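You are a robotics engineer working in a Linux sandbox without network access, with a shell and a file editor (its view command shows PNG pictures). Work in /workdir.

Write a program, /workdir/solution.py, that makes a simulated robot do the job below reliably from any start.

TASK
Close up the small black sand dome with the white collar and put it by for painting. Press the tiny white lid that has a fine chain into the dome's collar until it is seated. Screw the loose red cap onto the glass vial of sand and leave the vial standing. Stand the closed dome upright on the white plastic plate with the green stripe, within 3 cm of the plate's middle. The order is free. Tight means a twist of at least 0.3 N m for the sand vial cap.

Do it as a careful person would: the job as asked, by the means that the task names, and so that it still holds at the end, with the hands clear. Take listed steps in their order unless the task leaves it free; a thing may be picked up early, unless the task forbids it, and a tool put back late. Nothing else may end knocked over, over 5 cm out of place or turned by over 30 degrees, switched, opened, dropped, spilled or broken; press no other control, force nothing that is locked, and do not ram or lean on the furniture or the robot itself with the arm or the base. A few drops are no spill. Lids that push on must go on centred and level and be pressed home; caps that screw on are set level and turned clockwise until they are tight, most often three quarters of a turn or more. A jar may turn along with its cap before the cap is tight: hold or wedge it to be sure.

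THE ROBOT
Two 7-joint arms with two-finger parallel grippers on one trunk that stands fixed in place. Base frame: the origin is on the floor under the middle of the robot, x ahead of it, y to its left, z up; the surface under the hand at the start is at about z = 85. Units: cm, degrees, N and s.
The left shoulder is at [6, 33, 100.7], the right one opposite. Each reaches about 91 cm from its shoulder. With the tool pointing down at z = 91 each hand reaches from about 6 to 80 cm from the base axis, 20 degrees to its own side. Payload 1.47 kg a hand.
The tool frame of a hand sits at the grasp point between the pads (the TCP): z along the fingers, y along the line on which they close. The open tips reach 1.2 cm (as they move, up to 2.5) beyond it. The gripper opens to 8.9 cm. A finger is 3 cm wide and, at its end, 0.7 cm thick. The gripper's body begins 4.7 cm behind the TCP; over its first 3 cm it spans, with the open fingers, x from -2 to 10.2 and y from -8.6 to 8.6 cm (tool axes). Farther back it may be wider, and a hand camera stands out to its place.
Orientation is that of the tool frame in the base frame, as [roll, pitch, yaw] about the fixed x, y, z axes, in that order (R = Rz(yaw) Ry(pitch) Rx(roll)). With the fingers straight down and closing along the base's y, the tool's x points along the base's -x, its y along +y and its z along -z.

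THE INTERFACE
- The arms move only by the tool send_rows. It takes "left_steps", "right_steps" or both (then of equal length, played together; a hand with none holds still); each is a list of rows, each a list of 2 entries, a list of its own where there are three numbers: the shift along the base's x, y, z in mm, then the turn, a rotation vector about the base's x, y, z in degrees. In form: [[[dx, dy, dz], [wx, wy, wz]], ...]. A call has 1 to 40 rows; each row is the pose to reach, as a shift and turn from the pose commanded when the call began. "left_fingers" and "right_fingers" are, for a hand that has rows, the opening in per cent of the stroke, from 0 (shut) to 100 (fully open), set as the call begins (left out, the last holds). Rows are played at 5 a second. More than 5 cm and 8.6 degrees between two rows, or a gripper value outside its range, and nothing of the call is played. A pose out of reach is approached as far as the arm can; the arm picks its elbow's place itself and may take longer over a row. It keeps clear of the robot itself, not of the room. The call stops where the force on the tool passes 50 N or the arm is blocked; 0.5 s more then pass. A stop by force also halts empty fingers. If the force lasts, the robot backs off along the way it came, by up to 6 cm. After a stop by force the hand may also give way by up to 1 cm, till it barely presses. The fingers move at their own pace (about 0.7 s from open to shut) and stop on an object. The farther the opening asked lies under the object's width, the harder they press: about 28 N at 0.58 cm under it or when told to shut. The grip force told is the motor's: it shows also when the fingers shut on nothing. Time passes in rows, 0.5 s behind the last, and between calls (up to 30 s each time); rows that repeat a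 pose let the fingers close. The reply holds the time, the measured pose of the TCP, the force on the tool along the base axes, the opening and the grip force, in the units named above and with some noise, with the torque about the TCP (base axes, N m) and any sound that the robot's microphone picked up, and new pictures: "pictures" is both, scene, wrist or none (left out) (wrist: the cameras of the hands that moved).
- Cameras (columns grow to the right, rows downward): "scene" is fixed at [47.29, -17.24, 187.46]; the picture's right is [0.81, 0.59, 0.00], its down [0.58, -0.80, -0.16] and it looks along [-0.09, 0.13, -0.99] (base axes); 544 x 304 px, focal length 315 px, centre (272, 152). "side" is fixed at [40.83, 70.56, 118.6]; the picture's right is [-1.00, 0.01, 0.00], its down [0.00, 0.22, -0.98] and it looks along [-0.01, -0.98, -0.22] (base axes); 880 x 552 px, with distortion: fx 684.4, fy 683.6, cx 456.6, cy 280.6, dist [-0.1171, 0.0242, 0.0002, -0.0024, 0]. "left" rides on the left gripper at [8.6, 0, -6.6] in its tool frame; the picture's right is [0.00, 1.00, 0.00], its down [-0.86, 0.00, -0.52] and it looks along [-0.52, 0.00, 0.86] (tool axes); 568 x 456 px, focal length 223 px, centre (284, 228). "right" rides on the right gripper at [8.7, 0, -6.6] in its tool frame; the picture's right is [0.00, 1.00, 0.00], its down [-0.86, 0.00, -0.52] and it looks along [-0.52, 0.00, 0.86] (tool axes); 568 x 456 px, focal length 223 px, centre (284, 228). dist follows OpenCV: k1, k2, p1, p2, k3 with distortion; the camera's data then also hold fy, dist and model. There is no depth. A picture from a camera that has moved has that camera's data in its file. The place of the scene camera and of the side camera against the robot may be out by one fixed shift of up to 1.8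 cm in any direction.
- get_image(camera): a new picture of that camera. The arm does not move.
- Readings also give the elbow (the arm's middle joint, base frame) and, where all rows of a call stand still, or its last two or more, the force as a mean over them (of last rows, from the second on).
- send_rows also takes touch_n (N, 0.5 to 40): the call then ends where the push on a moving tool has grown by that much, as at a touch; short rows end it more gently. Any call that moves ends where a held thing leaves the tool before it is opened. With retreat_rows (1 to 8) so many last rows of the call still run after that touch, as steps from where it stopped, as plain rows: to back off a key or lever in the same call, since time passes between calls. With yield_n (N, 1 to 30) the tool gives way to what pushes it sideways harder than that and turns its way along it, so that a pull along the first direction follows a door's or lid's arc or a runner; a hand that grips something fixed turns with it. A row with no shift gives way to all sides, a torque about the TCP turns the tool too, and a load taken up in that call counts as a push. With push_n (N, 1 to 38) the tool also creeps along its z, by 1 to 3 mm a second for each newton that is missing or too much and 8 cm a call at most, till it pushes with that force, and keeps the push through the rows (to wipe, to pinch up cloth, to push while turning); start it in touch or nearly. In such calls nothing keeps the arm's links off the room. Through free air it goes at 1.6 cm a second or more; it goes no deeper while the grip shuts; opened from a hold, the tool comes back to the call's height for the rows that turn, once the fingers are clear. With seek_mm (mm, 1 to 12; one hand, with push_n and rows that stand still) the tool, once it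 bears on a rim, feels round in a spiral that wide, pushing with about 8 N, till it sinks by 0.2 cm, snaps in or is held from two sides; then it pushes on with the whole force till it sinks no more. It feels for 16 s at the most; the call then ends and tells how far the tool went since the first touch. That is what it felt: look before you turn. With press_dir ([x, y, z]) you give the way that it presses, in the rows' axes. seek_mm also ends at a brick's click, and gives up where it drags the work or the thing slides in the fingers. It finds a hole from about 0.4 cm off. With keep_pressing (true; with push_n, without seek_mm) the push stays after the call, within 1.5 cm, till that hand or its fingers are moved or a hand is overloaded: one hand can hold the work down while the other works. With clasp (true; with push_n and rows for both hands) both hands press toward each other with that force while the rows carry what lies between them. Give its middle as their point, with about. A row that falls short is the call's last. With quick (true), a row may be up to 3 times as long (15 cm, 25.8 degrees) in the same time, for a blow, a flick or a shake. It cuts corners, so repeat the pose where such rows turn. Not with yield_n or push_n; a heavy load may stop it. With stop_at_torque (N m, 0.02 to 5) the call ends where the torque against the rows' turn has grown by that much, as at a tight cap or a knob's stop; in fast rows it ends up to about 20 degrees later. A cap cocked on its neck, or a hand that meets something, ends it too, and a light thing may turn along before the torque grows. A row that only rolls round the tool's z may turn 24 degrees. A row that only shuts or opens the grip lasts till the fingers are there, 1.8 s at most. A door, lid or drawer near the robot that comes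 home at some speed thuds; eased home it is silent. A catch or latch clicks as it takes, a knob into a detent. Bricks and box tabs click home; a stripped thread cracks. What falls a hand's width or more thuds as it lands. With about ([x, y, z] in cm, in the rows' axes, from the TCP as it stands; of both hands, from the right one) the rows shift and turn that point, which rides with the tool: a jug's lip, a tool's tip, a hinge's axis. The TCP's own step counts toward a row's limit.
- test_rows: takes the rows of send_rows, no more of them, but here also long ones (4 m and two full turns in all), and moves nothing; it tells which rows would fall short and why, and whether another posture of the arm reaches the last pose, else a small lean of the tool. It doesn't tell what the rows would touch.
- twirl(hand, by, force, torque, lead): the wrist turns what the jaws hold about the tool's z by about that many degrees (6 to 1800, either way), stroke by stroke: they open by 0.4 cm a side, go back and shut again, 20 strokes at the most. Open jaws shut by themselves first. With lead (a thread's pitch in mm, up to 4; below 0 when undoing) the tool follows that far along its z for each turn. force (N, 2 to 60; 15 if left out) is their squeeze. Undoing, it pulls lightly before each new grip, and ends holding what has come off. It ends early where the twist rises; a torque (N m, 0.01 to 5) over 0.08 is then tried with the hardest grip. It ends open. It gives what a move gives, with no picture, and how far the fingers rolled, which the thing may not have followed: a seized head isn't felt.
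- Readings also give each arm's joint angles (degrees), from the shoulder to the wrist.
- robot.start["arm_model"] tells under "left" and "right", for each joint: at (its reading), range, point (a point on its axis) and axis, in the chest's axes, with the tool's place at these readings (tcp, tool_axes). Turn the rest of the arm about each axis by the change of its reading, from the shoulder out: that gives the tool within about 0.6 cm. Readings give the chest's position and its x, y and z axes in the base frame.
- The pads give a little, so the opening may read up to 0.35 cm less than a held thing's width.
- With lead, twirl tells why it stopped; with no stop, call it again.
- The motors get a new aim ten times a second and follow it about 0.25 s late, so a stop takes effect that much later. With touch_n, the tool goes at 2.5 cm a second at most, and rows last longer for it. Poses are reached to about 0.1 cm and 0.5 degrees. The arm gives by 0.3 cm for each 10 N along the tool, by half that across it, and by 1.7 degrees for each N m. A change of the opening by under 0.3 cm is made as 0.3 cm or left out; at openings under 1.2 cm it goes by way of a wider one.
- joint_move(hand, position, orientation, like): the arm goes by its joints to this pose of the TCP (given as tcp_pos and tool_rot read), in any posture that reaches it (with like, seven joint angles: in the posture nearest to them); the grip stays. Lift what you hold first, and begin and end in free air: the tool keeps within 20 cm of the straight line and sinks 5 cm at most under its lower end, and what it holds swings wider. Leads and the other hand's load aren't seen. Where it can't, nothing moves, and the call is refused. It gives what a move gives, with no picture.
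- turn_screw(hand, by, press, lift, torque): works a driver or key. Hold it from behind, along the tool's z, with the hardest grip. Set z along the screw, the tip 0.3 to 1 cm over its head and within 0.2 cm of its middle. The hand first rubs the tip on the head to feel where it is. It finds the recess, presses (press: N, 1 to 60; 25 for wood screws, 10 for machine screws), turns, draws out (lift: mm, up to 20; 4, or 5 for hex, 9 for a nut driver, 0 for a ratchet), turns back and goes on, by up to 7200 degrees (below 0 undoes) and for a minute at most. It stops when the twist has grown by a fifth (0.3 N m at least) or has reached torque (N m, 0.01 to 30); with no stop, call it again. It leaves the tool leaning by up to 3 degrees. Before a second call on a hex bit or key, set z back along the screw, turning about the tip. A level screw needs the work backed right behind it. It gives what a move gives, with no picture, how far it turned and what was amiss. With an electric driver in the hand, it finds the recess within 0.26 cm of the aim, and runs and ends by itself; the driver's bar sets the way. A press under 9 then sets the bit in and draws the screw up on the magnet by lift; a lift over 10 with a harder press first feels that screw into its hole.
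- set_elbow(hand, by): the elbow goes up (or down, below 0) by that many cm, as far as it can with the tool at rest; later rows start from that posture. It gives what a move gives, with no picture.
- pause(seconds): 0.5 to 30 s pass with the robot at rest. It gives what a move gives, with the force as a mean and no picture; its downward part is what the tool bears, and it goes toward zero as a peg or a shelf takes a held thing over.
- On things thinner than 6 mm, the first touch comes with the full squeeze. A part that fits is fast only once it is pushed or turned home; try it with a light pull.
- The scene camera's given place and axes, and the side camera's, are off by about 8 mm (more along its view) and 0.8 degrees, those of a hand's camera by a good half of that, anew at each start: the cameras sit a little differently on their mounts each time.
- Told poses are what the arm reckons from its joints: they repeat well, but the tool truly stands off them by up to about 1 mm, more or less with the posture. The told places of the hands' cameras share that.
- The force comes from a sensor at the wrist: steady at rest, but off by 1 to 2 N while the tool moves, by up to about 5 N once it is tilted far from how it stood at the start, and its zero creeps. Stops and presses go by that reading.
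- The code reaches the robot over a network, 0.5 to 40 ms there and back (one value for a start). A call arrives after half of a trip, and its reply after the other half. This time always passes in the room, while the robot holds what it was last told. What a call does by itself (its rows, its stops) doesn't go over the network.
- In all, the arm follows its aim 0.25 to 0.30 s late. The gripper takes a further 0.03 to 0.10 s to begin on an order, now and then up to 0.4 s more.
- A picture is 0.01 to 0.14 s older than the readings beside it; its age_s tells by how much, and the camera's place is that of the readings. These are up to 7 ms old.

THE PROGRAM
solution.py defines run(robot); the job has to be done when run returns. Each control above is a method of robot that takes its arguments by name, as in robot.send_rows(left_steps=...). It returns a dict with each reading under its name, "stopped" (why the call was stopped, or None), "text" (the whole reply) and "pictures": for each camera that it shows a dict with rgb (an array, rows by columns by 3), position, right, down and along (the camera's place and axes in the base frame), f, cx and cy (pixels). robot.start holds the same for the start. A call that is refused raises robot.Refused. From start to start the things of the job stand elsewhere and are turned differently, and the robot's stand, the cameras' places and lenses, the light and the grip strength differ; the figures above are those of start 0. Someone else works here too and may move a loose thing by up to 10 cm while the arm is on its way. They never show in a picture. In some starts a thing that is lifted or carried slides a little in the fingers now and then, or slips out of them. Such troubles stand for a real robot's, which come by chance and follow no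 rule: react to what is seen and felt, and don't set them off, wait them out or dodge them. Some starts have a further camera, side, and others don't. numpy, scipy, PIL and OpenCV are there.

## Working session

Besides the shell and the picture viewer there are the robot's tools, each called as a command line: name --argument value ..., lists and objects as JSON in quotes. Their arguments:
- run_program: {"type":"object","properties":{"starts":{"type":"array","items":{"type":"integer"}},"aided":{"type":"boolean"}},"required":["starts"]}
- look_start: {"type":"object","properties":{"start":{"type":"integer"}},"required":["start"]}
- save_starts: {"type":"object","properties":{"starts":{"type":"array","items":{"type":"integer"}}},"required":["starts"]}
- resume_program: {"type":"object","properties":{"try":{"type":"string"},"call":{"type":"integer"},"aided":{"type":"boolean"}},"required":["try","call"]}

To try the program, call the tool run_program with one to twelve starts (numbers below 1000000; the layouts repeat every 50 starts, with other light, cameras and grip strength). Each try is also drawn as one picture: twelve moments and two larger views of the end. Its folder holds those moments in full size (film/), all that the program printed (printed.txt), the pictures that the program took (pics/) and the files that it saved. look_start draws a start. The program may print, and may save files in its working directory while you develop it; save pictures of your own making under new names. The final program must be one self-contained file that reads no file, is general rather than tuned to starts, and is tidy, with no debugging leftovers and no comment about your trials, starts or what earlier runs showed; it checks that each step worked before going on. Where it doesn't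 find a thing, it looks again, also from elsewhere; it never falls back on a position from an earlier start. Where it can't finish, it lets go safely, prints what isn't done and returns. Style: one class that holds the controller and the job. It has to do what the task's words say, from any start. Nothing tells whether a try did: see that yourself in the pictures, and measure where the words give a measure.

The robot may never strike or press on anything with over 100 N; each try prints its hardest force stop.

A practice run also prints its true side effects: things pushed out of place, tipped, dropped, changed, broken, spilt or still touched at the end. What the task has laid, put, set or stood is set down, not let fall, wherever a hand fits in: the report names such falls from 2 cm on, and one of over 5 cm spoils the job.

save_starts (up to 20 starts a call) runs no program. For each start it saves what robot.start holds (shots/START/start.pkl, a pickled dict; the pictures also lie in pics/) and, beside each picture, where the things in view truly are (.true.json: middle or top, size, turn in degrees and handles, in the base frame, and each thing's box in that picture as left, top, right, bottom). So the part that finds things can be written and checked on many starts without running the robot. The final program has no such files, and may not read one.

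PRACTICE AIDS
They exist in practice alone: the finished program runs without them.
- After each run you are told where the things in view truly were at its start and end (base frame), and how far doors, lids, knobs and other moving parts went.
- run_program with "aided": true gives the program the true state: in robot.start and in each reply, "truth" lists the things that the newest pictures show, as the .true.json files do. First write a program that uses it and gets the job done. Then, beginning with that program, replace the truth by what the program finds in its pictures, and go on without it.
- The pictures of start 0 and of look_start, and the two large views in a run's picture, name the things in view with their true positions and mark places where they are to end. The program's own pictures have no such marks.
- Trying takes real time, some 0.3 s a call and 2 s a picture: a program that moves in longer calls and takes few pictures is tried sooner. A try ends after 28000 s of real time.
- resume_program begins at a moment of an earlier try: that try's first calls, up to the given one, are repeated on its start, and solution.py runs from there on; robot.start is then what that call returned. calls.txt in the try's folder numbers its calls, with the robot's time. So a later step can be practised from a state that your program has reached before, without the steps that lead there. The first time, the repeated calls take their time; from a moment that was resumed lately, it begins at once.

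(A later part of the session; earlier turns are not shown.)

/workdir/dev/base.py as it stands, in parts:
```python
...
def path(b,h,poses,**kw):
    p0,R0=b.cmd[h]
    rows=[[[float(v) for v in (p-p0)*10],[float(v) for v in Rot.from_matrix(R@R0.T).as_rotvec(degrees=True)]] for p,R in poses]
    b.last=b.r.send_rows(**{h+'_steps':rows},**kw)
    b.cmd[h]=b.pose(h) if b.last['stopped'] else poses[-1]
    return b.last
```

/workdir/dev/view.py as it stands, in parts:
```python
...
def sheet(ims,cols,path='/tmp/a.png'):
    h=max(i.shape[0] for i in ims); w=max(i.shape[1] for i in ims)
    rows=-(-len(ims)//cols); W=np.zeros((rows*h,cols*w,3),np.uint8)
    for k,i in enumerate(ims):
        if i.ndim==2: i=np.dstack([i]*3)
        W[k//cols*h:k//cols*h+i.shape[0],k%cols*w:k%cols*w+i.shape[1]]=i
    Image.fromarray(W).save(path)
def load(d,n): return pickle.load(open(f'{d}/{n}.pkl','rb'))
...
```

```bash
cd /workdir; cat > /tmp/v.py <<'E'
import sys,glob; sys.path.insert(0,'dev')
from view import *
ims=[]
for s in range(0,12):
    st=pickle.load(open(f'shots/{s}/start.pkl','rb'))
    ims.append(st['pictures']['scene']['rgb'])
    print(s,st['left_tcp_pos'],st['left_tool_rot'],st['right_tcp_pos'],st['right_tool_rot'],np.round(st['pictures']['scene']['position']))
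sheet(ims,3)
E
python3 /tmp/v.py
```

```text
0 [31.91, 2.65, 113.48] [-180.0, 0.0, 179.9] [35.88, -29.25, 115.12] [179.9, 0.1, 180.0] [ 47. -17. 187.]
1 [36.8, 13.37, 116.59] [179.9, -0.1, 179.9] [35.13, -17.27, 113.83] [-180.0, 0.0, -180.0] [ 22.  -3. 215.]
2 [36.15, 15.04, 115.64] [180.0, 0.1, 179.9] [33.82, -19.72, 111.73] [180.0, 0.0, 180.0] [ 32. -29. 182.]
3 [35.61, 16.26, 111.28] [-180.0, 0.0, -180.0] [37.37, -11.66, 118.46] [179.9, 0.0, 180.0] [ 31.   8. 182.]
4 [36.6, 13.97, 115.0] [-180.0, 0.0, 180.0] [35.78, -15.87, 115.23] [-179.9, -0.1, -180.0] [ 33.   9. 181.]
5 [37.84, 10.05, 116.93] [-180.0, 0.0, 180.0] [34.31, -18.87, 115.0] [-180.0, 0.0, 180.0] [ 47.   5. 182.]
6 [33.62, 20.09, 113.85] [-180.0, 0.0, 180.0] [37.04, -12.6, 119.67] [179.9, 0.0, -180.0] [ 66.  15. 177.]
7 [37.49, 11.27, 115.39] [-180.0, 0.0, -180.0] [36.18, -14.99, 116.52] [180.0, 0.0, 180.0] [ 68.   3. 179.]
8 [36.81, 13.36, 113.8] [180.0, 0.0, 180.0] [34.23, -18.93, 119.02] [-180.0, 0.0, -180.0] [ 71.  -6. 178.]
9 [38.29, 8.13, 110.34] [-180.0, 0.0, -180.0] [33.82, -19.66, 117.82] [180.0, 0.0, -179.9] [ 74.  15. 213.]
10 [37.37, 11.78, 110.75] [180.0, -0.1, -179.9] [34.39, -18.68, 111.76] [179.9, 0.1, -179.9] [ 54. -12. 183.]
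11 [38.17, 8.65, 113.12] [-180.0, 0.0, 179.9] [34.48, -18.49, 116.78] [180.0, 0.1, -179.9] [ 55.   1. 183.]
```

View /tmp/a.png

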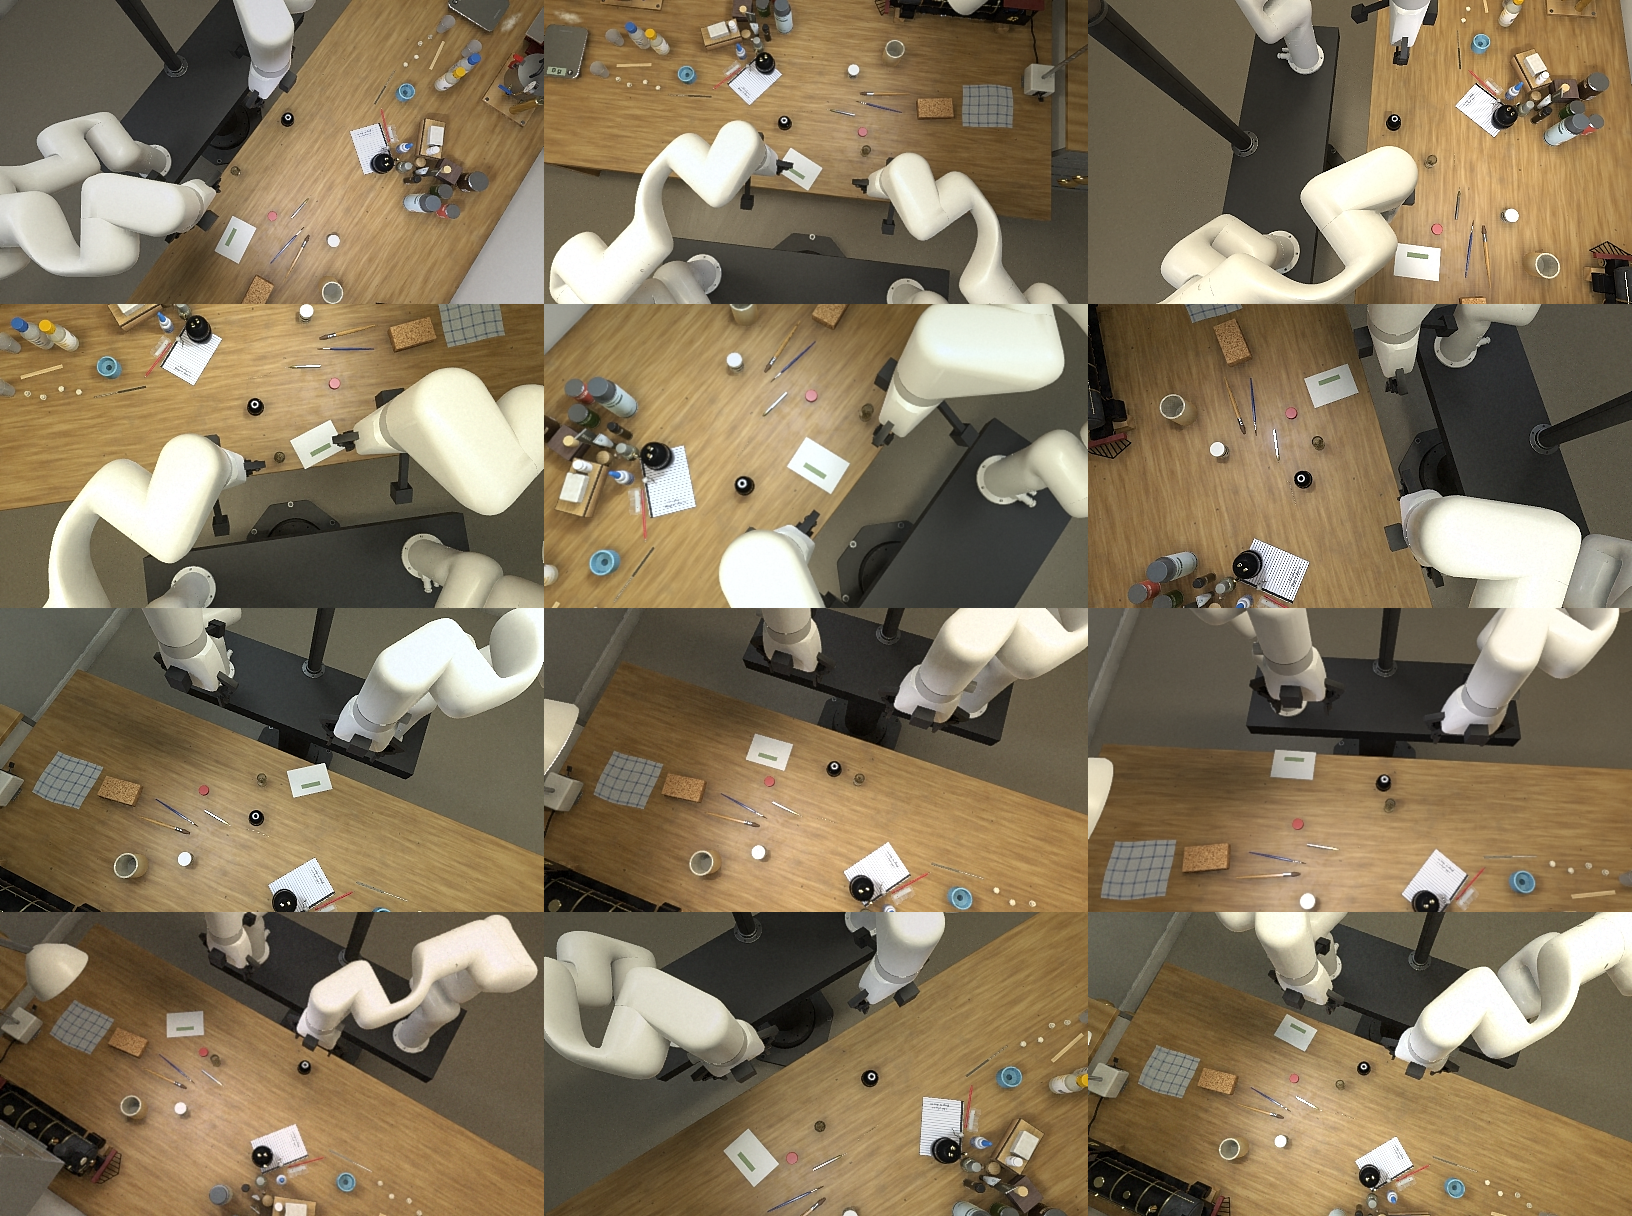

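```bash
cd /workdir; python3 - <<'E'
import pickle,numpy as np
st=pickle.load(open('shots/11/start.pkl','rb'))
print(st.keys())
for h in ('left','right'):
    m=st['arm_model'][h]
    print(h,m if not isinstance(m,dict) else '')
    for k,v in m.items():
        if isinstance(v,list) and isinstance(v[0],dict):
            for j in v: print('  ',j)
        else: print('  ',k,v)
for s in range(30):
    st=pickle.load(open(f'shots/{s}/start.pkl','rb')); print(s,st['left_joint angles'],st['right_joint angles'])
import glob
for n in range(11):
    p,t,L=pickle.load(open(f'runs/003_start11/{n}.pkl','rb')); print(L['left_tcp_pos'],L['left_tool_rot'],L['left_joint angles'],[l for l in L['text'].split('\n') if 'allow' in l])
p,t,L=pickle.load(open(f'runs/006_start11/1.pkl','rb')); print(L['left_tcp_pos'],L['left_tool_rot'],L['left_joint angles'],L['left_elbow'])
E
```

```text
dict_keys(['stopped', 'text', 'clock', 'left_tcp_pos', 'left_tool_rot', 'left_contact_force', 'left_ft_torque', 'left_finger_gap', 'left_finger_force', 'left_joint angles', 'left_elbow', 'right_tcp_pos', 'right_tool_rot', 'right_contact_force', 'right_ft_torque', 'right_finger_gap', 'right_finger_force', 'right_joint angles', 'right_elbow', 'chest position', 'chest axes', 'pictures', 'arm_model'])
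left 
   at [51.18, -13.5, -11.86, 103.78, -2.74, 89.5, -140.38]
   range [[-175.0, 175.0], [-116.0, 118.0], [-175.0, 175.0], [-3.0, 181.0], [-175.0, 175.0], [-95.0, 178.0], [-175.0, 175.0]]
   point [[6.0, 33.0, 0.0], [6.0, 33.0, 0.0], [1.71, 38.33, 28.49], [5.69, 35.11, 29.69], [32.34, 13.49, 37.1], [32.34, 13.49, 37.1], [38.19, 8.64, 27.39]]
   axis [[0.0, 0.0, -1.0], [0.7792, 0.6268, 0.0], [0.1463, -0.1819, -0.9724], [0.6372, 0.7692, -0.048], [-0.7697, 0.6383, 0.0097], [0.6383, 0.7698, -0.0002], [0.0008, -0.0004, 1.0]]
   slides [False, False, False, False, False, False, False]
   tcp [38.17, 8.65, 12.41]
   tool_axes [[-1.0, 0.0008, 0.0008], [0.0008, 1.0, 0.0004], [-0.0008, 0.0004, -1.0]]
right 
   at [69.63, -32.05, -27.06, 108.66, -14.29, 100.14, -136.47]
   range [[-175.0, 175.0], [-116.0, 118.0], [-175.0, 175.0], [-3.0, 181.0], [-175.0, 175.0], [-95.0, 178.0], [-175.0, 175.0]]
   point [[6.0, -33.0, 0.0], [6.0, -33.0, 0.0], [0.59, -47.58, 24.83], [4.21, -44.69, 27.32], [28.95, -23.71, 40.75], [28.95, -23.71, 40.75], [34.46, -18.47, 31.06]]
   axis [[0.0, 0.0, 1.0], [-0.9375, 0.348, 0.0], [-0.1847, -0.4975, 0.8476], [-0.7006, 0.6715, 0.2414], [0.7121, 0.6796, 0.1765], [-0.6902, 0.7236, -0.0015], [0.0013, -0.0008, -1.0]]
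   slides [False, False, False, False, False, False, False]
   tcp [34.48, -18.48, 16.08]
   tool_axes [[-1.0, -0.0021, -0.0013], [-0.0021, 1.0, -0.0008], [0.0013, -0.0008, -1.0]]
0 [40.9, -14.0, 7.2, 103.9, 1.7, 90.1, -132.2] [74.1, -46.6, -36.1, 113.2, -26.4, 105.5, -140.0]
1 [46.7, -19.0, -10.8, 102.7, -3.5, 96.0, -143.9] [61.7, -29.7, -22.9, 113.6, -11.1, 93.9, -139.2]
2 [42.6, -22.3, -8.6, 107.4, -3.3, 94.6, -145.8] [62.8, -36.3, -24.4, 120.7, -14.2, 93.0, -138.1]
3 [68.1, -30.5, -27.5, 117.4, -13.5, 90.2, -136.1] [55.7, -15.6, -16.9, 96.2, -4.5, 98.7, -141.3]
4 [62.8, -22.8, -22.9, 107.0, -8.7, 94.2, -139.1] [69.5, -27.6, -27.6, 108.8, -12.4, 96.1, -136.6]
5 [45.7, -13.5, -8.2, 97.5, -1.9, 95.9, -142.4] [63.5, -32.5, -24.0, 113.0, -12.7, 97.1, -138.6]
6 [67.6, -37.2, -26.5, 116.8, -15.8, 97.1, -136.0] [56.8, -16.3, -18.1, 94.5, -5.1, 100.9, -141.6]
7 [53.9, -16.9, -15.3, 102.7, -4.4, 93.6, -141.1] [57.2, -22.9, -19.1, 105.0, -7.4, 96.6, -141.3]
8 [63.0, -22.3, -23.1, 108.7, -8.5, 92.0, -138.8] [69.9, -31.0, -26.9, 104.0, -13.9, 103.8, -137.0]
9 [36.5, -13.4, 1.0, 108.6, 0.2, 84.8, -142.6] [69.5, -33.6, -26.6, 107.7, -14.7, 102.6, -136.6]
10 [47.5, -19.1, -10.9, 112.8, -3.5, 86.1, -142.4] [68.2, -35.6, -27.5, 119.4, -15.6, 92.8, -135.7]
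11 [51.2, -13.5, -11.9, 103.8, -2.7, 89.5, -140.4] [69.6, -32.1, -27.1, 108.7, -14.3, 100.1, -136.5]
12 [50.7, -33.4, -27.2, 121.3, -14.6, 89.2, -152.3] [37.8, -9.9, -0.6, 91.1, -0.1, 98.8, -142.8]
13 [18.9, 3.7, 10.7, 83.6, -0.6, 92.9, -150.2] [66.1, -41.8, -23.7, 110.6, -16.4, 108.0, -137.2]
14 [38.7, -16.5, 7.5, 104.9, 2.1, 91.5, -134.1] [62.9, -43.1, -23.4, 118.7, -16.1, 101.6, -137.9]
15 [53.4, -17.9, -15.0, 112.1, -4.6, 85.3, -140.5] [57.3, -28.0, -20.3, 119.5, -9.4, 87.1, -140.4]
16 [87.5, -33.1, -48.9, 113.0, -24.3, 90.2, -136.4] [84.0, -41.0, -45.5, 117.4, -28.0, 93.4, -135.3]
17 [47.6, -23.3, -12.3, 118.2, -4.9, 84.6, -143.3] [56.6, -22.1, -18.6, 115.1, -6.9, 85.9, -140.2]
18 [41.5, -11.9, -2.9, 105.4, -0.6, 86.4, -141.2] [67.4, -44.3, -23.2, 108.8, -17.2, 112.1, -136.2]
19 [78.7, -43.3, -29.2, 109.6, -20.7, 108.6, -130.3] [56.6, -17.1, -17.7, 99.5, -5.2, 96.9, -141.0]
20 [43.8, -9.4, -4.3, 96.6, -0.6, 92.6, -140.5] [62.5, -45.4, -21.6, 113.1, -16.1, 109.5, -138.6]
21 [62.6, -23.5, -22.8, 106.0, -9.0, 95.7, -139.4] [70.5, -26.4, -27.5, 99.3, -12.3, 104.2, -137.6]
22 [36.9, -14.6, 9.7, 101.6, 2.4, 92.8, -133.5] [64.0, -42.7, -22.2, 110.3, -16.1, 109.6, -138.5]
23 [63.5, -21.1, -23.2, 109.0, -8.2, 90.6, -138.5] [84.4, -40.5, -45.5, 115.9, -27.5, 94.3, -135.4]
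24 [60.0, -34.8, -22.1, 115.5, -12.5, 97.1, -140.0] [51.3, -15.2, -13.2, 98.9, -3.4, 95.9, -141.7]
25 [42.2, -21.2, -18.4, 115.6, -6.7, 84.6, -154.5] [67.3, -32.0, -26.1, 111.6, -13.6, 97.4, -137.1]
26 [66.8, -22.1, -25.5, 98.5, -9.5, 101.5, -139.0] [58.1, -24.6, -20.2, 116.0, -8.3, 87.3, -140.0]
27 [46.6, -20.2, -11.1, 103.1, -3.9, 96.7, -144.3] [62.2, -25.6, -23.2, 116.4, -9.8, 87.4, -138.5]
28 [50.9, -16.8, -13.3, 100.6, -3.8, 95.8, -142.2] [69.4, -32.5, -27.2, 110.3, -14.4, 99.0, -136.3]
29 [51.6, -30.9, -17.2, 122.2, -8.7, 87.6, -142.9] [52.9, -17.5, -14.6, 105.7, -4.4, 91.3, -141.2]
[55.06, 16.07, 108.01] [180.0, 9.8, -179.9] [42.2, 0.2, -21.8, 100.8, -3.6, 69.9, -158.4] ["left joints allow a turn about the tool's z of: [10.0, -330.0]"]
[61.97, 16.96, 99.92] [180.0, 9.8, -179.9] [37.0, 14.4, -22.6, 97.4, 3.3, 59.7, -165.8] ["left joints allow a turn about the tool's z of: [10.0, -360.0]"]
[65.98, 17.0, 98.04] [179.9, 0.3, -179.9] [29.3, 31.5, -20.6, 73.7, 10.7, 76.4, -170.9] ["left joints allow a turn about the tool's z of: [10.0, -360.0]"]
[68.11, 17.01, 97.98] [179.9, 0.1, 142.3] [-18.7, 79.6, 113.8, 59.9, -92.8, 115.6, -175.0] ["left joints allow a turn about the tool's z of: [0.0, -350.0]"]
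[68.17, 17.15, 97.97] [179.9, 0.1, 142.2] [-18.8, 79.5, 113.8, 59.8, -92.8, 115.6, -175.1] ["left joints allow a turn about the tool's z of: [0.0, -350.0]"]
[68.6, 16.94, 97.99] [-179.9, 0.1, -135.2] [-17.7, 78.5, 112.3, 57.7, -92.1, 114.8, -93.5] ["left joints allow a turn about the tool's z of: [80.0, -270.0]"]
[64.99, 16.98, 95.01] [179.8, 30.0, -180.0] [-44.8, 91.0, 111.0, 111.5, -110.9, 96.8, -118.7] ["left joints allow a turn about the tool's z of: [60.0, -300.0]"]
[39.59, -3.39, 92.96] [-180.0, -0.1, -179.9] [-15.6, 87.4, 113.1, 108.2, -79.7, 110.9, -84.9] ["left joints allow a turn about the tool's z of: [90.0, -300.0]"]
[46.02, -8.1, 95.03] [-180.0, -0.1, -179.9] [-4.4, 82.2, 110.7, 86.8, -82.7, 111.0, -94.8] ["left joints allow a turn about the tool's z of: [80.0, -270.0]"]
[45.98, 10.04, 104.99] [179.9, 0.0, 179.7] [-28.7, 80.6, 127.0, 100.2, -71.4, 123.9, -100.0] ["right joints allow a turn about the tool's z of: [360.0, 0.0]"]
[46.0, 10.01, 104.97] [179.9, 0.0, 179.7] [-28.7, 80.6, 127.0, 100.2, -71.4, 123.8, -100.0] ["right joints allow a turn about the tool's z of: [360.0, -70.0]"]
[68.32, 17.69, 87.9] [-176.0, -61.7, -84.8] [11.2, 39.9, -19.3, 92.8, 81.1, 75.5, -130.0] [28.51, 30.31, 120.0]
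```

```bash
cd /workdir; cat > dev/lib.py <<'E'
import numpy as np, pickle, json
from scipy.spatial.transform import Rotation as Rot
Z=np.array([0,0,1.])
def unit(v):
    v=np.asarray(v,float); return v/np.linalg.norm(v)
def att(a):
    yaw,lean,roll=(list(a)+[0,0])[:3]
    return Rot.from_euler('ZYX',[yaw,-lean,roll],degrees=True).as_matrix()@np.diag([-1.,1,-1])
def head(yaw): return -np.array([np.cos(np.radians(yaw)),np.sin(np.radians(yaw)),0])
def tipz(gap): return np.sqrt(5.5**2-((gap-1.8)/2)**2)-3
def tr(r,*names):
    for t in r.get('truth') or []:
        if any(n in t['name'] for n in names): print('    ',t['name'],t['centre'],*[t[k] for k in ('yaw','tilt') if k in t])
def get(r,n):
    for t in r.get('truth') or []:
        if n==t['name']: return t
class B:
    def __init__(s,robot,yaws=None):
        s.r=robot; s.last=robot.start; s.n=0; s.cmd={}
        for h in ('left','right'):
            q7=s.last[h+'_joint angles'][6]; y=(q7+150)*(1 if h=='left' else -1)
            s.cmd[h]=(None,np.array([y,0,0.])); s.sync(h)
    def pose(s,h):
        return np.array(s.last[h+'_tcp_pos'],float), Rot.from_euler('xyz',s.last[h+'_tool_rot'],degrees=True).as_matrix()
    def sync(s,h):
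        p,R=s.pose(h); a=Rot.from_matrix(R@np.diag([-1.,1,-1])).as_euler('ZYX',degrees=True)*[1,-1,1]
        a[0]+=360*np.round((s.cmd[h][1][0]-a[0])/360); s.cmd[h]=(p,a)
    def move(s,h,p=None,a=None,gap=None,step=4.,ang=8.,hold=1,**kw):
        p0,a0=s.cmd[h]; p=p0 if p is None else np.asarray(p,float)
        a=a0 if a is None else np.array((list(np.atleast_1d(a))+[0,0])[:3],float)
        n=int(max(1,np.ceil(np.linalg.norm(p-p0)/step),np.ceil(np.linalg.norm(a-a0)/ang)))
        way=[(p0+(p-p0)*k/n,a0+(a-a0)*k/n) for k in range(1,n+1)]+[(p,a)]*hold
        if gap is not None: kw[h+'_fingers']=float(np.clip(gap/8.89*100,0,100))
        m=int(min(40,160/max(1e-6,np.linalg.norm(a-a0)/n)))
        for i in range(0,len(way),m):
            q0,b0=s.cmd[h]; part=way[i:i+m]
            rows=[[((q-q0)*10).tolist(),Rot.from_matrix(att(b)@att(b0).T).as_rotvec(degrees=True).tolist()] for q,b in part]
            s.last=L=s.r.send_rows(**{h+'_steps':rows},**kw); s.cmd[h]=part[-1]
            if L['stopped']: break
        P,R=s.pose(h); err=np.linalg.norm(P-p); ea=np.degrees(Rot.from_matrix(R@att(a).T).magnitude())
        if L['stopped'] or kw.get('push_n') or ((err>.25 or ea>1.5) and np.linalg.norm(L[h+'_contact_force'])<4):
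            s.sync(h)
            if not kw.get('push_n') and 'as was asked' not in (L['stopped'] or ''): print('SHORT',h,p.round(1),a,P,round(ea,1),L['stopped'])
        if L.get('heard'): print('heard',L['heard'])
        return L
    def shot(s,cam,name=None):
        r=s.r.get_image(camera=cam); p=r['pictures'][cam]
        pickle.dump((p,r.get('truth'),{k:v for k,v in s.last.items() if k not in('pictures',)}),open(f'{name or s.n}.pkl','wb')); s.n+=1
        return r
    def say(s,h,j=False):
        r=s.last; print('  ',h,r[h+'_tcp_pos'],r[h+'_tool_rot'],'F',r[h+'_contact_force'],'T',r[h+'_ft_torque'],'gap',r[h+'_finger_gap'],r[h+'_finger_force'],(r[h+'_joint angles'],r[h+'_elbow']) if j else '',(r['stopped'] or '')[:70])
E
cat > dev/e17.py <<'E'
def run(robot):
    b=B(robot); h='right'; g='left'
    b.move(g,[35,35,115],90)
    C=np.array([51,-23,85.]); V=np.array([47.6,-8.1,85.])
    Y=75
    a=(Y,-75); R=att(a); T=V+Z*3.2-R@[0,0,1.6]; u=head(Y)
    b.move(g,T-u*8+Z*15,a,gap=5.5); b.shot(g); b.say(g,1)
    b.move(g,T-u*5+Z*6,a); b.shot(g)
    b.move(g,T-u*4,a,step=1,touch_n=4); b.shot(g)
    b.move(g,T,a,step=1,touch_n=4); b.shot(g)
    b.move(g,gap=3.2,hold=3); b.move(g,gap=0,hold=4); b.say(g,1); tr(b.shot(g),'vial')
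    b.move(h,C+Z*22,Y-360+40,gap=4.5); b.say(h,1)
    b.move(h,C+Z*2.75,step=3,hold=2)
    b.move(h,gap=0,hold=4); b.say(h)
    b.move(h,C+Z*11,step=2)
    b.move(h,V+Z*11,step=3,hold=2); tr(b.shot(h),'vial'); b.shot(g); b.shot('side')
    b.move(h,V+Z*7,step=.2,touch_n=3); b.say(h,1); tr(b.shot(h),'vial')
E
cat dev/lib.py dev/e17.py > solution.py
```

```text
(no output)
```

run_program --starts '[11]' --aided true

```text
start 11: the program ran to its end; ended at 34 s after 23 calls; force stops 0; side effects: sand vial/cap tipped; sand vial is still touched; picture: runs/022_start11/film.png
truly, at the start (base frame, cm): sand dome middle [39.6, -3.4, 87.2], turned 10.0 degrees; sand vial middle [47.6, -8.1, 88.3], turned -149.0 degrees; styrene plate middle [36.7, -29.1, 85.2], turned 84.0 degrees; brass wire offcut middle [56.0, -3.5, 85.2], turned -88.0 degrees; sand vial cap middle [51.0, -23.0, 85.5], turned -90.0 degrees; pin vice middle [56.7, -15.3, 85.4], turned 84.0 degrees; ruled memo pad middle [64.7, 13.5, 85.2], turned -128.0 degrees; steam dome middle [69.4, 10.6, 89.4], turned -124.0 degrees; red marking pen middle [63.7, 22.6, 85.3], turned 136.0 degrees; lid chain toggle middle [66.9, 15.4, 85.6], turned to -9.2 degrees (shut 0.0, open 110.0); needle file middle [56.7, 33.5, 85.1], turned -86.0 degrees; chained dome lid middle [68.6, 16.3, 86.0], turned 19.0 degrees; glue cap middle [72.2, 18.7, 92.0], turned -78.0 degrees; fine paint brush middle [59.9, -27.3, 85.3], turned 82.0 degrees; small parts bag middle [67.4, 21.4, 85.2]; glue bottle middle [72.2, 18.7, 89.1], turned -78.0 degrees
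truly, at the end (base frame, cm): sand dome middle [39.6, -3.4, 87.2], turned 10.0 degrees; sand vial middle [47.6, -8.1, 88.3], turned -150.0 degrees; styrene plate middle [36.7, -29.1, 85.2], turned 84.0 degrees; brass wire offcut middle [56.0, -3.5, 85.2], turned -88.0 degrees; pin vice middle [56.7, -15.3, 85.4], turned 84.0 degrees; sand vial cap middle [55.4, -21.5, 85.5], turned -26.0 degrees; engine black jar lid middle [70.0, -18.0, 88.8], turned -90.0 degrees; engine black paint jar middle [70.0, -18.0, 87.0], turned -90.0 degrees; fine paint brush middle [59.9, -27.3, 85.3], turned 82.0 degrees; ruled memo pad middle [64.7, 13.5, 85.2], turned -128.0 degrees; steam dome middle [69.4, 10.6, 89.4], turned -124.0 degrees; soft dusting brush middle [64.5, -29.0, 85.5], turned 96.0 degrees; lid chain toggle middle [66.9, 15.4, 85.6], turned to -9.2 degrees (shut 0.0, open 110.0); chained dome lid middle [68.6, 16.3, 86.0], turned 19.0 degrees; red marking pen middle [63.7, 22.6, 85.3], turned 136.0 degrees; cement brush cap middle [75.6, 13.7, 88.3], turned -94.0 degrees
truly, parts that move: lid chain toggle turns from 0 (shut) to 110 (open) degrees: -9.2 at the start, -9.2 to -9.2 on the way, -9.2 at the end
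   left [50.11, 1.13, 103.56] [179.0, -75.0, -104.0] F [-0.3, -0.5, -0.2] T [0.0, -0.02, 0.03] gap 5.47 0.0 ([38.9, 16.7, -32.0, 110.7, 80.9, 91.9, -126.3], [17.59, 27.2, 127.49]) 
   left [47.96, -6.62, 88.62] [179.2, -75.0, -104.1] F [-0.7, -0.5, 0.5] T [0.01, -0.05, 0.05] gap 2.77 27.3 ([43.4, 33.2, -25.8, 112.2, 94.1, 85.3, -141.1], [22.11, 20.9, 122.59]) 
     sand vial [47.6, -8.1, 88.3] -150.0 0
     sand vial cap [51.0, -23.0, 85.5] -90.0 0
   right [50.96, -22.99, 107.03] [179.8, -0.2, -65.1] F [0.1, -0.1, 0.1] T [0.02, 0.01, 0.0] gap 4.54 0.1 ([27.4, -3.6, -14.2, 103.9, -1.1, 79.8, 78.5], [9.49, -32.71, 130.31]) 
   right [50.97, -23.0, 87.73] [-179.9, -0.1, -65.0] F [0.0, 0.2, 0.3] T [-0.02, 0.0, 0.0] gap 2.88 27.9  
SHORT right [ 51. -23.  96.] [-245.    0.    0.] [ 51.01 -23.01  95.2 ] 0.2 stopped in row 5 (right hand): the held thing left the tool; the commanded pose is now the measured one
     sand vial [47.6, -8.1, 88.3] -150.0 0
     sand vial cap [55.4, -21.5, 85.5] -26.0 180
   right [47.57, -8.09, 94.04] [-179.9, -0.1, -65.0] F [-0.4, 0.1, 0.9] T [-0.02, -0.01, 0.01] gap 0.0 21.9 ([33.8, 4.3, -2.9, 116.4, 0.1, 59.2, 95.9], [12.3, -29.09, 129.51]) stopped in row 12 (right hand): the force on the tool changed by as mu
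     sand vial [47.6, -8.1, 88.3] -150.0 0
     sand vial cap [55.4, -21.5, 85.5] -26.0 180
```

View /workdir/runs/022_start11/film.png

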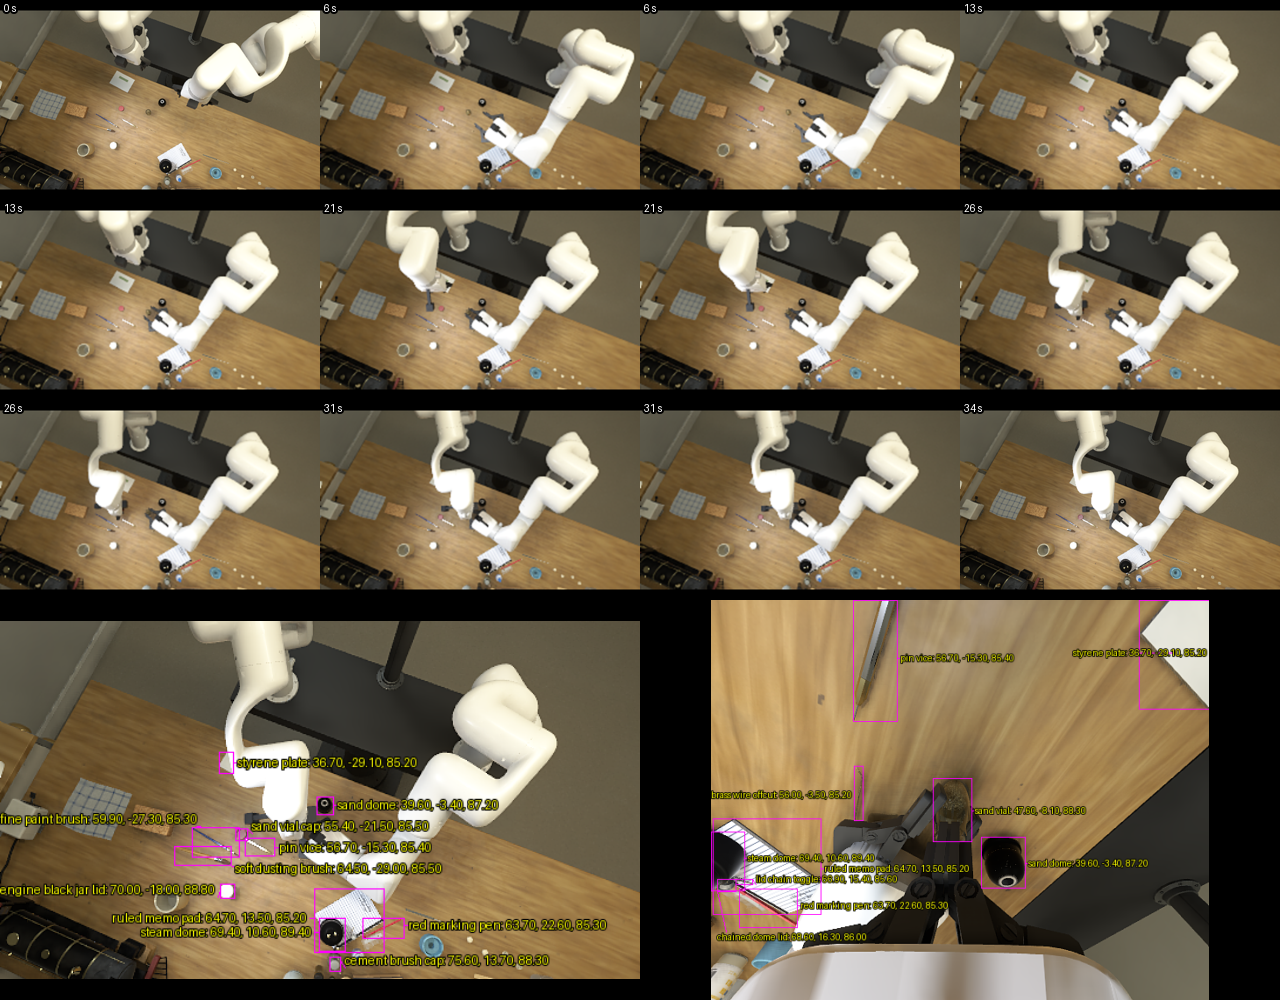

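```bash
cd /workdir; cat runs/022_start11/calls.txt; ls runs/022_start11/film; cat > /tmp/v.py <<'E'
import sys,glob; sys.path.insert(0,'dev')
from view import *
ims=[]
for n in (0,1,2,3,4,6):
    p,t,L=load('runs/022_start11',n); ims.append(p['rgb'])
sheet(ims,3)
E
python3 /tmp/v.py
```

```text
1 3.2 s send_rows
2 5.9 s send_rows
3 5.9 s get_image
4 7.2 s send_rows
5 7.2 s get_image
6 10.4 s send_rows
7 10.4 s get_image
8 12.7 s send_rows
9 12.7 s get_image
10 14.3 s send_rows
11 16.0 s send_rows
12 16.0 s get_image
13 20.5 s send_rows
14 23.5 s send_rows
15 25.8 s send_rows
16 27.5 s send_rows
17 28.9 s send_rows
18 31.0 s send_rows
19 31.0 s get_image
20 31.0 s get_image
21 31.1 s get_image
22 34.0 s send_rows
23 34.0 s get_image
00_0s.png
01_6s.png
02_6s.png
03_13s.png
04_13s.png
05_21s.png
06_21s.png
07_26s.png
08_26s.png
09_31s.png
10_31s.png
11_34s.png
```

View /tmp/a.png

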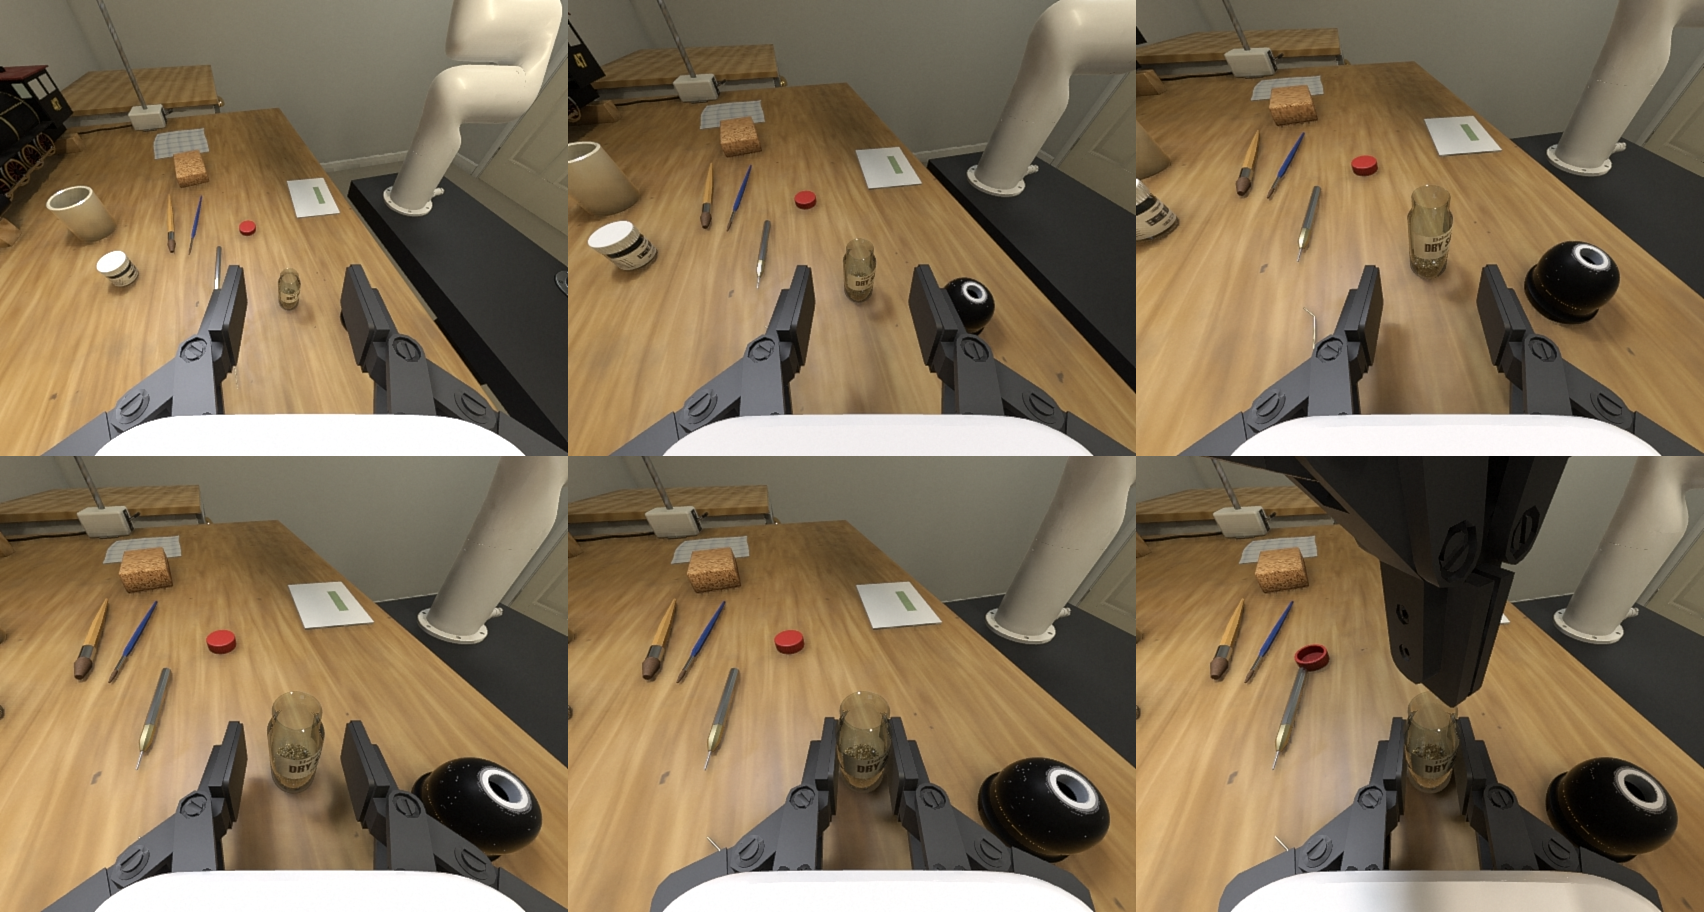

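```bash
cd /workdir; cat > dev/e18.py <<'E'
def run(robot):
    b=B(robot); h='right'; g='left'
    C=np.array([51,-23,85.]); V=np.array([47.6,-8.1,85.])
    for gap in (2.5,2.5,0,0):
        b.move(h,gap=gap,hold=4); b.say(h)
        for z in (4,6,8,11):
            b.move(h,C+Z*z,step=2); b.say(h); tr(b.shot(h),'vial cap')
        if b.last['right_finger_gap']<2: return
        b.move(h,C+Z*2.75,step=2,hold=2); b.move(h,gap=4.5,hold=3)
E
cat dev/lib.py dev/e18.py > solution.py
```

```text
(no output)
```

resume_program --try "runs/022_start11" --call 15 --aided true

```text
start 11: the program ran to its end; ended at 52 s after 31 calls; force stops 0; side effects: sand vial is still touched; picture: runs/023_start11/film.png
truly, at the start (base frame, cm): sand dome middle [39.6, -3.4, 87.2], turned 10.0 degrees; sand vial middle [47.6, -8.1, 88.3], turned -149.0 degrees; styrene plate middle [36.7, -29.1, 85.2], turned 84.0 degrees; brass wire offcut middle [56.0, -3.5, 85.2], turned -88.0 degrees; sand vial cap middle [51.0, -23.0, 85.5], turned -90.0 degrees; pin vice middle [56.7, -15.3, 85.4], turned 84.0 degrees; ruled memo pad middle [64.7, 13.5, 85.2], turned -128.0 degrees; steam dome middle [69.4, 10.6, 89.4], turned -124.0 degrees; red marking pen middle [63.7, 22.6, 85.3], turned 136.0 degrees; lid chain toggle middle [66.9, 15.4, 85.6], turned to -9.2 degrees (shut 0.0, open 110.0); needle file middle [56.7, 33.5, 85.1], turned -86.0 degrees; chained dome lid middle [68.6, 16.3, 86.0], turned 19.0 degrees; glue cap middle [72.2, 18.7, 92.0], turned -78.0 degrees; fine paint brush middle [59.9, -27.3, 85.3], turned 82.0 degrees; small parts bag middle [67.4, 21.4, 85.2]; glue bottle middle [72.2, 18.7, 89.1], turned -78.0 degrees
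truly, at the end (base frame, cm): sand dome middle [39.6, -3.4, 87.2], turned 10.0 degrees; sand vial middle [47.6, -8.1, 88.3], turned -150.0 degrees; styrene plate middle [36.7, -29.1, 85.2], turned 84.0 degrees; brass wire offcut middle [56.0, -3.5, 85.2], turned -88.0 degrees; sand vial cap middle [52.2, -23.5, 85.5], turned -89.0 degrees; pin vice middle [56.7, -15.3, 85.4], turned 84.0 degrees; fine paint brush middle [59.9, -27.3, 85.3], turned 82.0 degrees; soft dusting brush middle [64.5, -29.0, 85.5], turned 96.0 degrees; engine black jar lid middle [70.0, -18.0, 88.8], turned -90.0 degrees; engine black paint jar middle [70.0, -18.0, 87.0], turned -90.0 degrees; sanding block middle [61.0, -45.0, 86.5], turned -82.0 degrees; ruled memo pad middle [64.7, 13.5, 85.2], turned -128.0 degrees; steam dome middle [69.4, 10.6, 89.4], turned -124.0 degrees; brush pot middle [77.0, -30.0, 88.7], turned -90.0 degrees; lid chain toggle middle [66.9, 15.4, 85.6], turned to -9.2 degrees (shut 0.0, open 110.0); chained dome lid middle [68.6, 16.3, 86.0], turned 19.0 degrees
truly, parts that move: lid chain toggle turns from 0 (shut) to 110 (open) degrees: -9.2 at the start, -9.2 to -9.2 on the way, -9.2 at the end
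5.0] F [0.0, 0.1, -0.1] T [-0.01, 0.01, -0.01] gap 2.45 0.1  stopped in row 2 (right hand): the held thing left the tool; the comma
     sand vial cap [51.7, -23.7, 85.5] -92.0 0
   right [50.96, -23.02, 93.05] [179.9, -0.2, -65.0] F [0.0, -0.1, 0.1] T [0.02, 0.0, 0.0] gap 2.45 0.0  
     sand vial cap [51.7, -23.7, 85.5] -92.0 0
   right [50.95, -22.98, 95.99] [179.9, -0.2, -65.0] F [0.2, 0.1, -0.3] T [-0.01, 0.04, -0.01] gap 2.45 0.1  
     sand vial cap [51.7, -23.7, 85.5] -92.0 0
SHORT right [ 51.  -23.   87.8] [-2.45e+02 -2.00e-01  1.00e-01] [ 51.24 -22.91  88.59] 0.8 None
   right [51.24, -22.91, 88.59] [-179.3, -0.3, -65.0] F [0.3, 0.1, 0.1] T [-0.01, 0.05, -0.01] gap 2.52 0.1  
   right [50.96, -23.0, 88.55] [-179.3, -0.4, -65.0] F [1.7, 0.6, 5.2] T [0.07, -0.13, 0.0] gap 2.56 1.7  
     sand vial cap [52.2, -23.5, 85.5] -93.0 0
SHORT right [ 51. -23.  91.] [-245.    -0.3   -0.7] [ 50.72 -23.11  90.21] 0.7 None
   right [50.72, -23.11, 90.21] [180.0, -0.3, -65.1] F [0.0, 0.1, 0.2] T [-0.02, 0.02, -0.01] gap 2.52 0.0  
     sand vial cap [52.2, -23.5, 85.5] -93.0 0
   right [51.02, -22.99, 93.03] [180.0, -0.3, -65.1] F [-0.1, 0.1, -0.2] T [-0.01, -0.01, 0.0] gap 2.52 0.0  
     sand vial cap [52.2, -23.5, 85.5] -93.0 0
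   right [51.02, -22.96, 95.96] [180.0, -0.3, -65.1] F [0.0, 0.1, -0.2] T [-0.01, 0.0, 0.0] gap 2.52 0.0  
     sand vial cap [52.2, -23.5, 85.5] -93.0 0
SHORT right [ 51.  -23.   87.8] [-2.45100000e+02 -3.00000000e-01  1.27222187e-14] [ 51.37 -22.76  88.47] 1.1 None
   right [51.38, -22.78, 88.52] [-178.8, -0.4, -65.0] F [0.2, 0.2, 1.1] T [0.01, 0.0, -0.01] gap 0.0 22.3  
   right [50.8, -23.13, 88.51] [-179.5, -0.5, -64.9] F [1.3, 0.9, 4.8] T [0.0, -0.03, 0.01] gap 0.0 22.1  
     sand vial cap [52.3, -23.5, 85.6] -89.0 2
SHORT right [ 51. -23.  91.] [-245.    -0.4   -1.1] [ 50.61 -23.2   90.23] 1.2 stopped in row 2 (right hand): the held thing left the tool; the commanded pose is now the measured one
   right [50.61, -23.2, 90.23] [179.9, -0.4, -65.0] F [-0.2, 0.2, -0.1] T [-0.02, -0.03, -0.01] gap 0.0 20.8  stopped in row 2 (right hand): the held thing left the tool; the comma
     sand vial cap [52.2, -23.5, 85.5] -89.0 0
   right [50.94, -23.05, 93.01] [179.9, -0.4, -65.0] F [-0.4, 0.2, -0.2] T [-0.03, -0.06, -0.01] gap 0.0 20.6  
     sand vial cap [52.2, -23.5, 85.5] -89.0 0
   right [51.0, -23.01, 96.06] [179.9, -0.4, -65.0] F [0.0, 0.1, -0.2] T [-0.02, 0.01, 0.0] gap 0.0 20.4  
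     sand vial cap [52.2, -23.5, 85.5] -89.0 0
```

```bash
cd /workdir; head -12 runs/023_start11/printed.txt; head -24 runs/023_start11/calls.txt
```

```text
   right [50.97, -23.01, 87.7] [-179.9, -0.1, -65.0] F [0.2, 0.1, 0.3] T [-0.01, 0.03, 0.0] gap 2.88 16.7  
   right [51.0, -22.98, 89.05] [-179.9, -0.1, -65.0] F [-0.1, 0.0, 0.1] T [0.01, 0.0, -0.01] gap 2.88 17.0  
     sand vial cap [51.0, -23.0, 86.9] -90.0 0
SHORT right [ 51. -23.  91.] [-2.45e+02 -1.00e-01 -1.00e-01] [ 51.01 -23.02  91.06] 0.2 stopped in row 2 (right hand): the held thing left the tool; the commanded pose is now the measured one
   right [51.01, -23.02, 91.06] [179.9, -0.2, -65.0] F [0.0, 0.1, -0.1] T [-0.01, 0.01, -0.01] gap 2.45 0.1  stopped in row 2 (right hand): the held thing left the tool; the comma
     sand vial cap [51.7, -23.7, 85.5] -92.0 0
   right [50.96, -23.02, 93.05] [179.9, -0.2, -65.0] F [0.0, -0.1, 0.1] T [0.02, 0.0, 0.0] gap 2.45 0.0  
     sand vial cap [51.7, -23.7, 85.5] -92.0 0
   right [50.95, -22.98, 95.99] [179.9, -0.2, -65.0] F [0.2, 0.1, -0.3] T [-0.01, 0.04, -0.01] gap 2.45 0.1  
     sand vial cap [51.7, -23.7, 85.5] -92.0 0
SHORT right [ 51.  -23.   87.8] [-2.45e+02 -2.00e-01  1.00e-01] [ 51.24 -22.91  88.59] 0.8 None
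   right [51.24, -22.91, 88.59] [-179.3, -0.3, -65.0] F [0.3, 0.1, 0.1] T [-0.01, 0.05, -0.01] gap 2.52 0.1  
1 3.2 s send_rows
2 5.9 s send_rows
3 5.9 s get_image
4 7.2 s send_rows
5 7.2 s get_image
6 10.4 s send_rows
7 10.4 s get_image
8 12.7 s send_rows
9 12.7 s get_image
10 14.3 s send_rows
11 16.0 s send_rows
12 16.0 s get_image
13 20.5 s send_rows
14 23.5 s send_rows
15 25.8 s send_rows
16 27.7 s send_rows
17 28.6 s send_rows
18 28.6 s get_image
19 29.6 s send_rows
20 29.6 s get_image
21 30.6 s send_rows
22 30.6 s get_image
23 31.7 s send_rows
24 31.7 s get_image
```

```bash
cd /workdir; cat > dev/e17.py <<'E'
def run(robot):
    b=B(robot); h='right'; g='left'
    b.move(g,[35,35,115],90)
    C=np.array([51,-23,85.]); V=np.array([47.6,-8.1,85.])
    Y=90
    b.move(h,C+Z*12,Y-360+40,gap=4.5); b.say(h,1)
    for k in range(3):
        t=get(b.shot(h),'sand vial cap'); C[:2]=t['centre'][:2]
        b.move(h,C+Z*6,gap=4.5); b.move(h,C+Z*2.6,step=3,hold=2)
        b.move(h,gap=2.5,hold=4); b.say(h)
        b.move(h,C+Z*12,step=2)
        if b.last['right_finger_force']>5: break
        b.move(h,C+Z*12,gap=4.5)
    a=(Y,-75); R=att(a); T=V+Z*3.2-R@[0,0,1.6]; u=head(Y)
    b.move(g,T-u*8+Z*15,a,gap=4.5); b.shot(g); b.say(g,1)
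    b.move(g,T-u*4,a,step=3)
    b.move(g,T,a,step=1)
    b.move(g,gap=3.2,hold=3); b.move(g,gap=0,hold=4); b.say(g,1); tr(b.shot(g),'vial')
    b.move(h,V+Z*12,step=3,hold=2); tr(b.shot(h),'vial'); b.shot(g)
    for dx,dy in ((.4,0),(.3,0),(.2,0),(0,.3),(0,.2),(0,-.2),(-.2,0),(0,0)):
        b.move(h,V+[dx,dy,9.7],step=1)
        b.move(h,V+[dx,dy,8],step=.1,touch_n=3); b.say(h); tr(b.shot(g),'vial')
        if dx or dy: b.move(h,V+[dx,dy,9.7],step=1)
E
cat dev/lib.py dev/e17.py > solution.py
```

```text
(no output)
```

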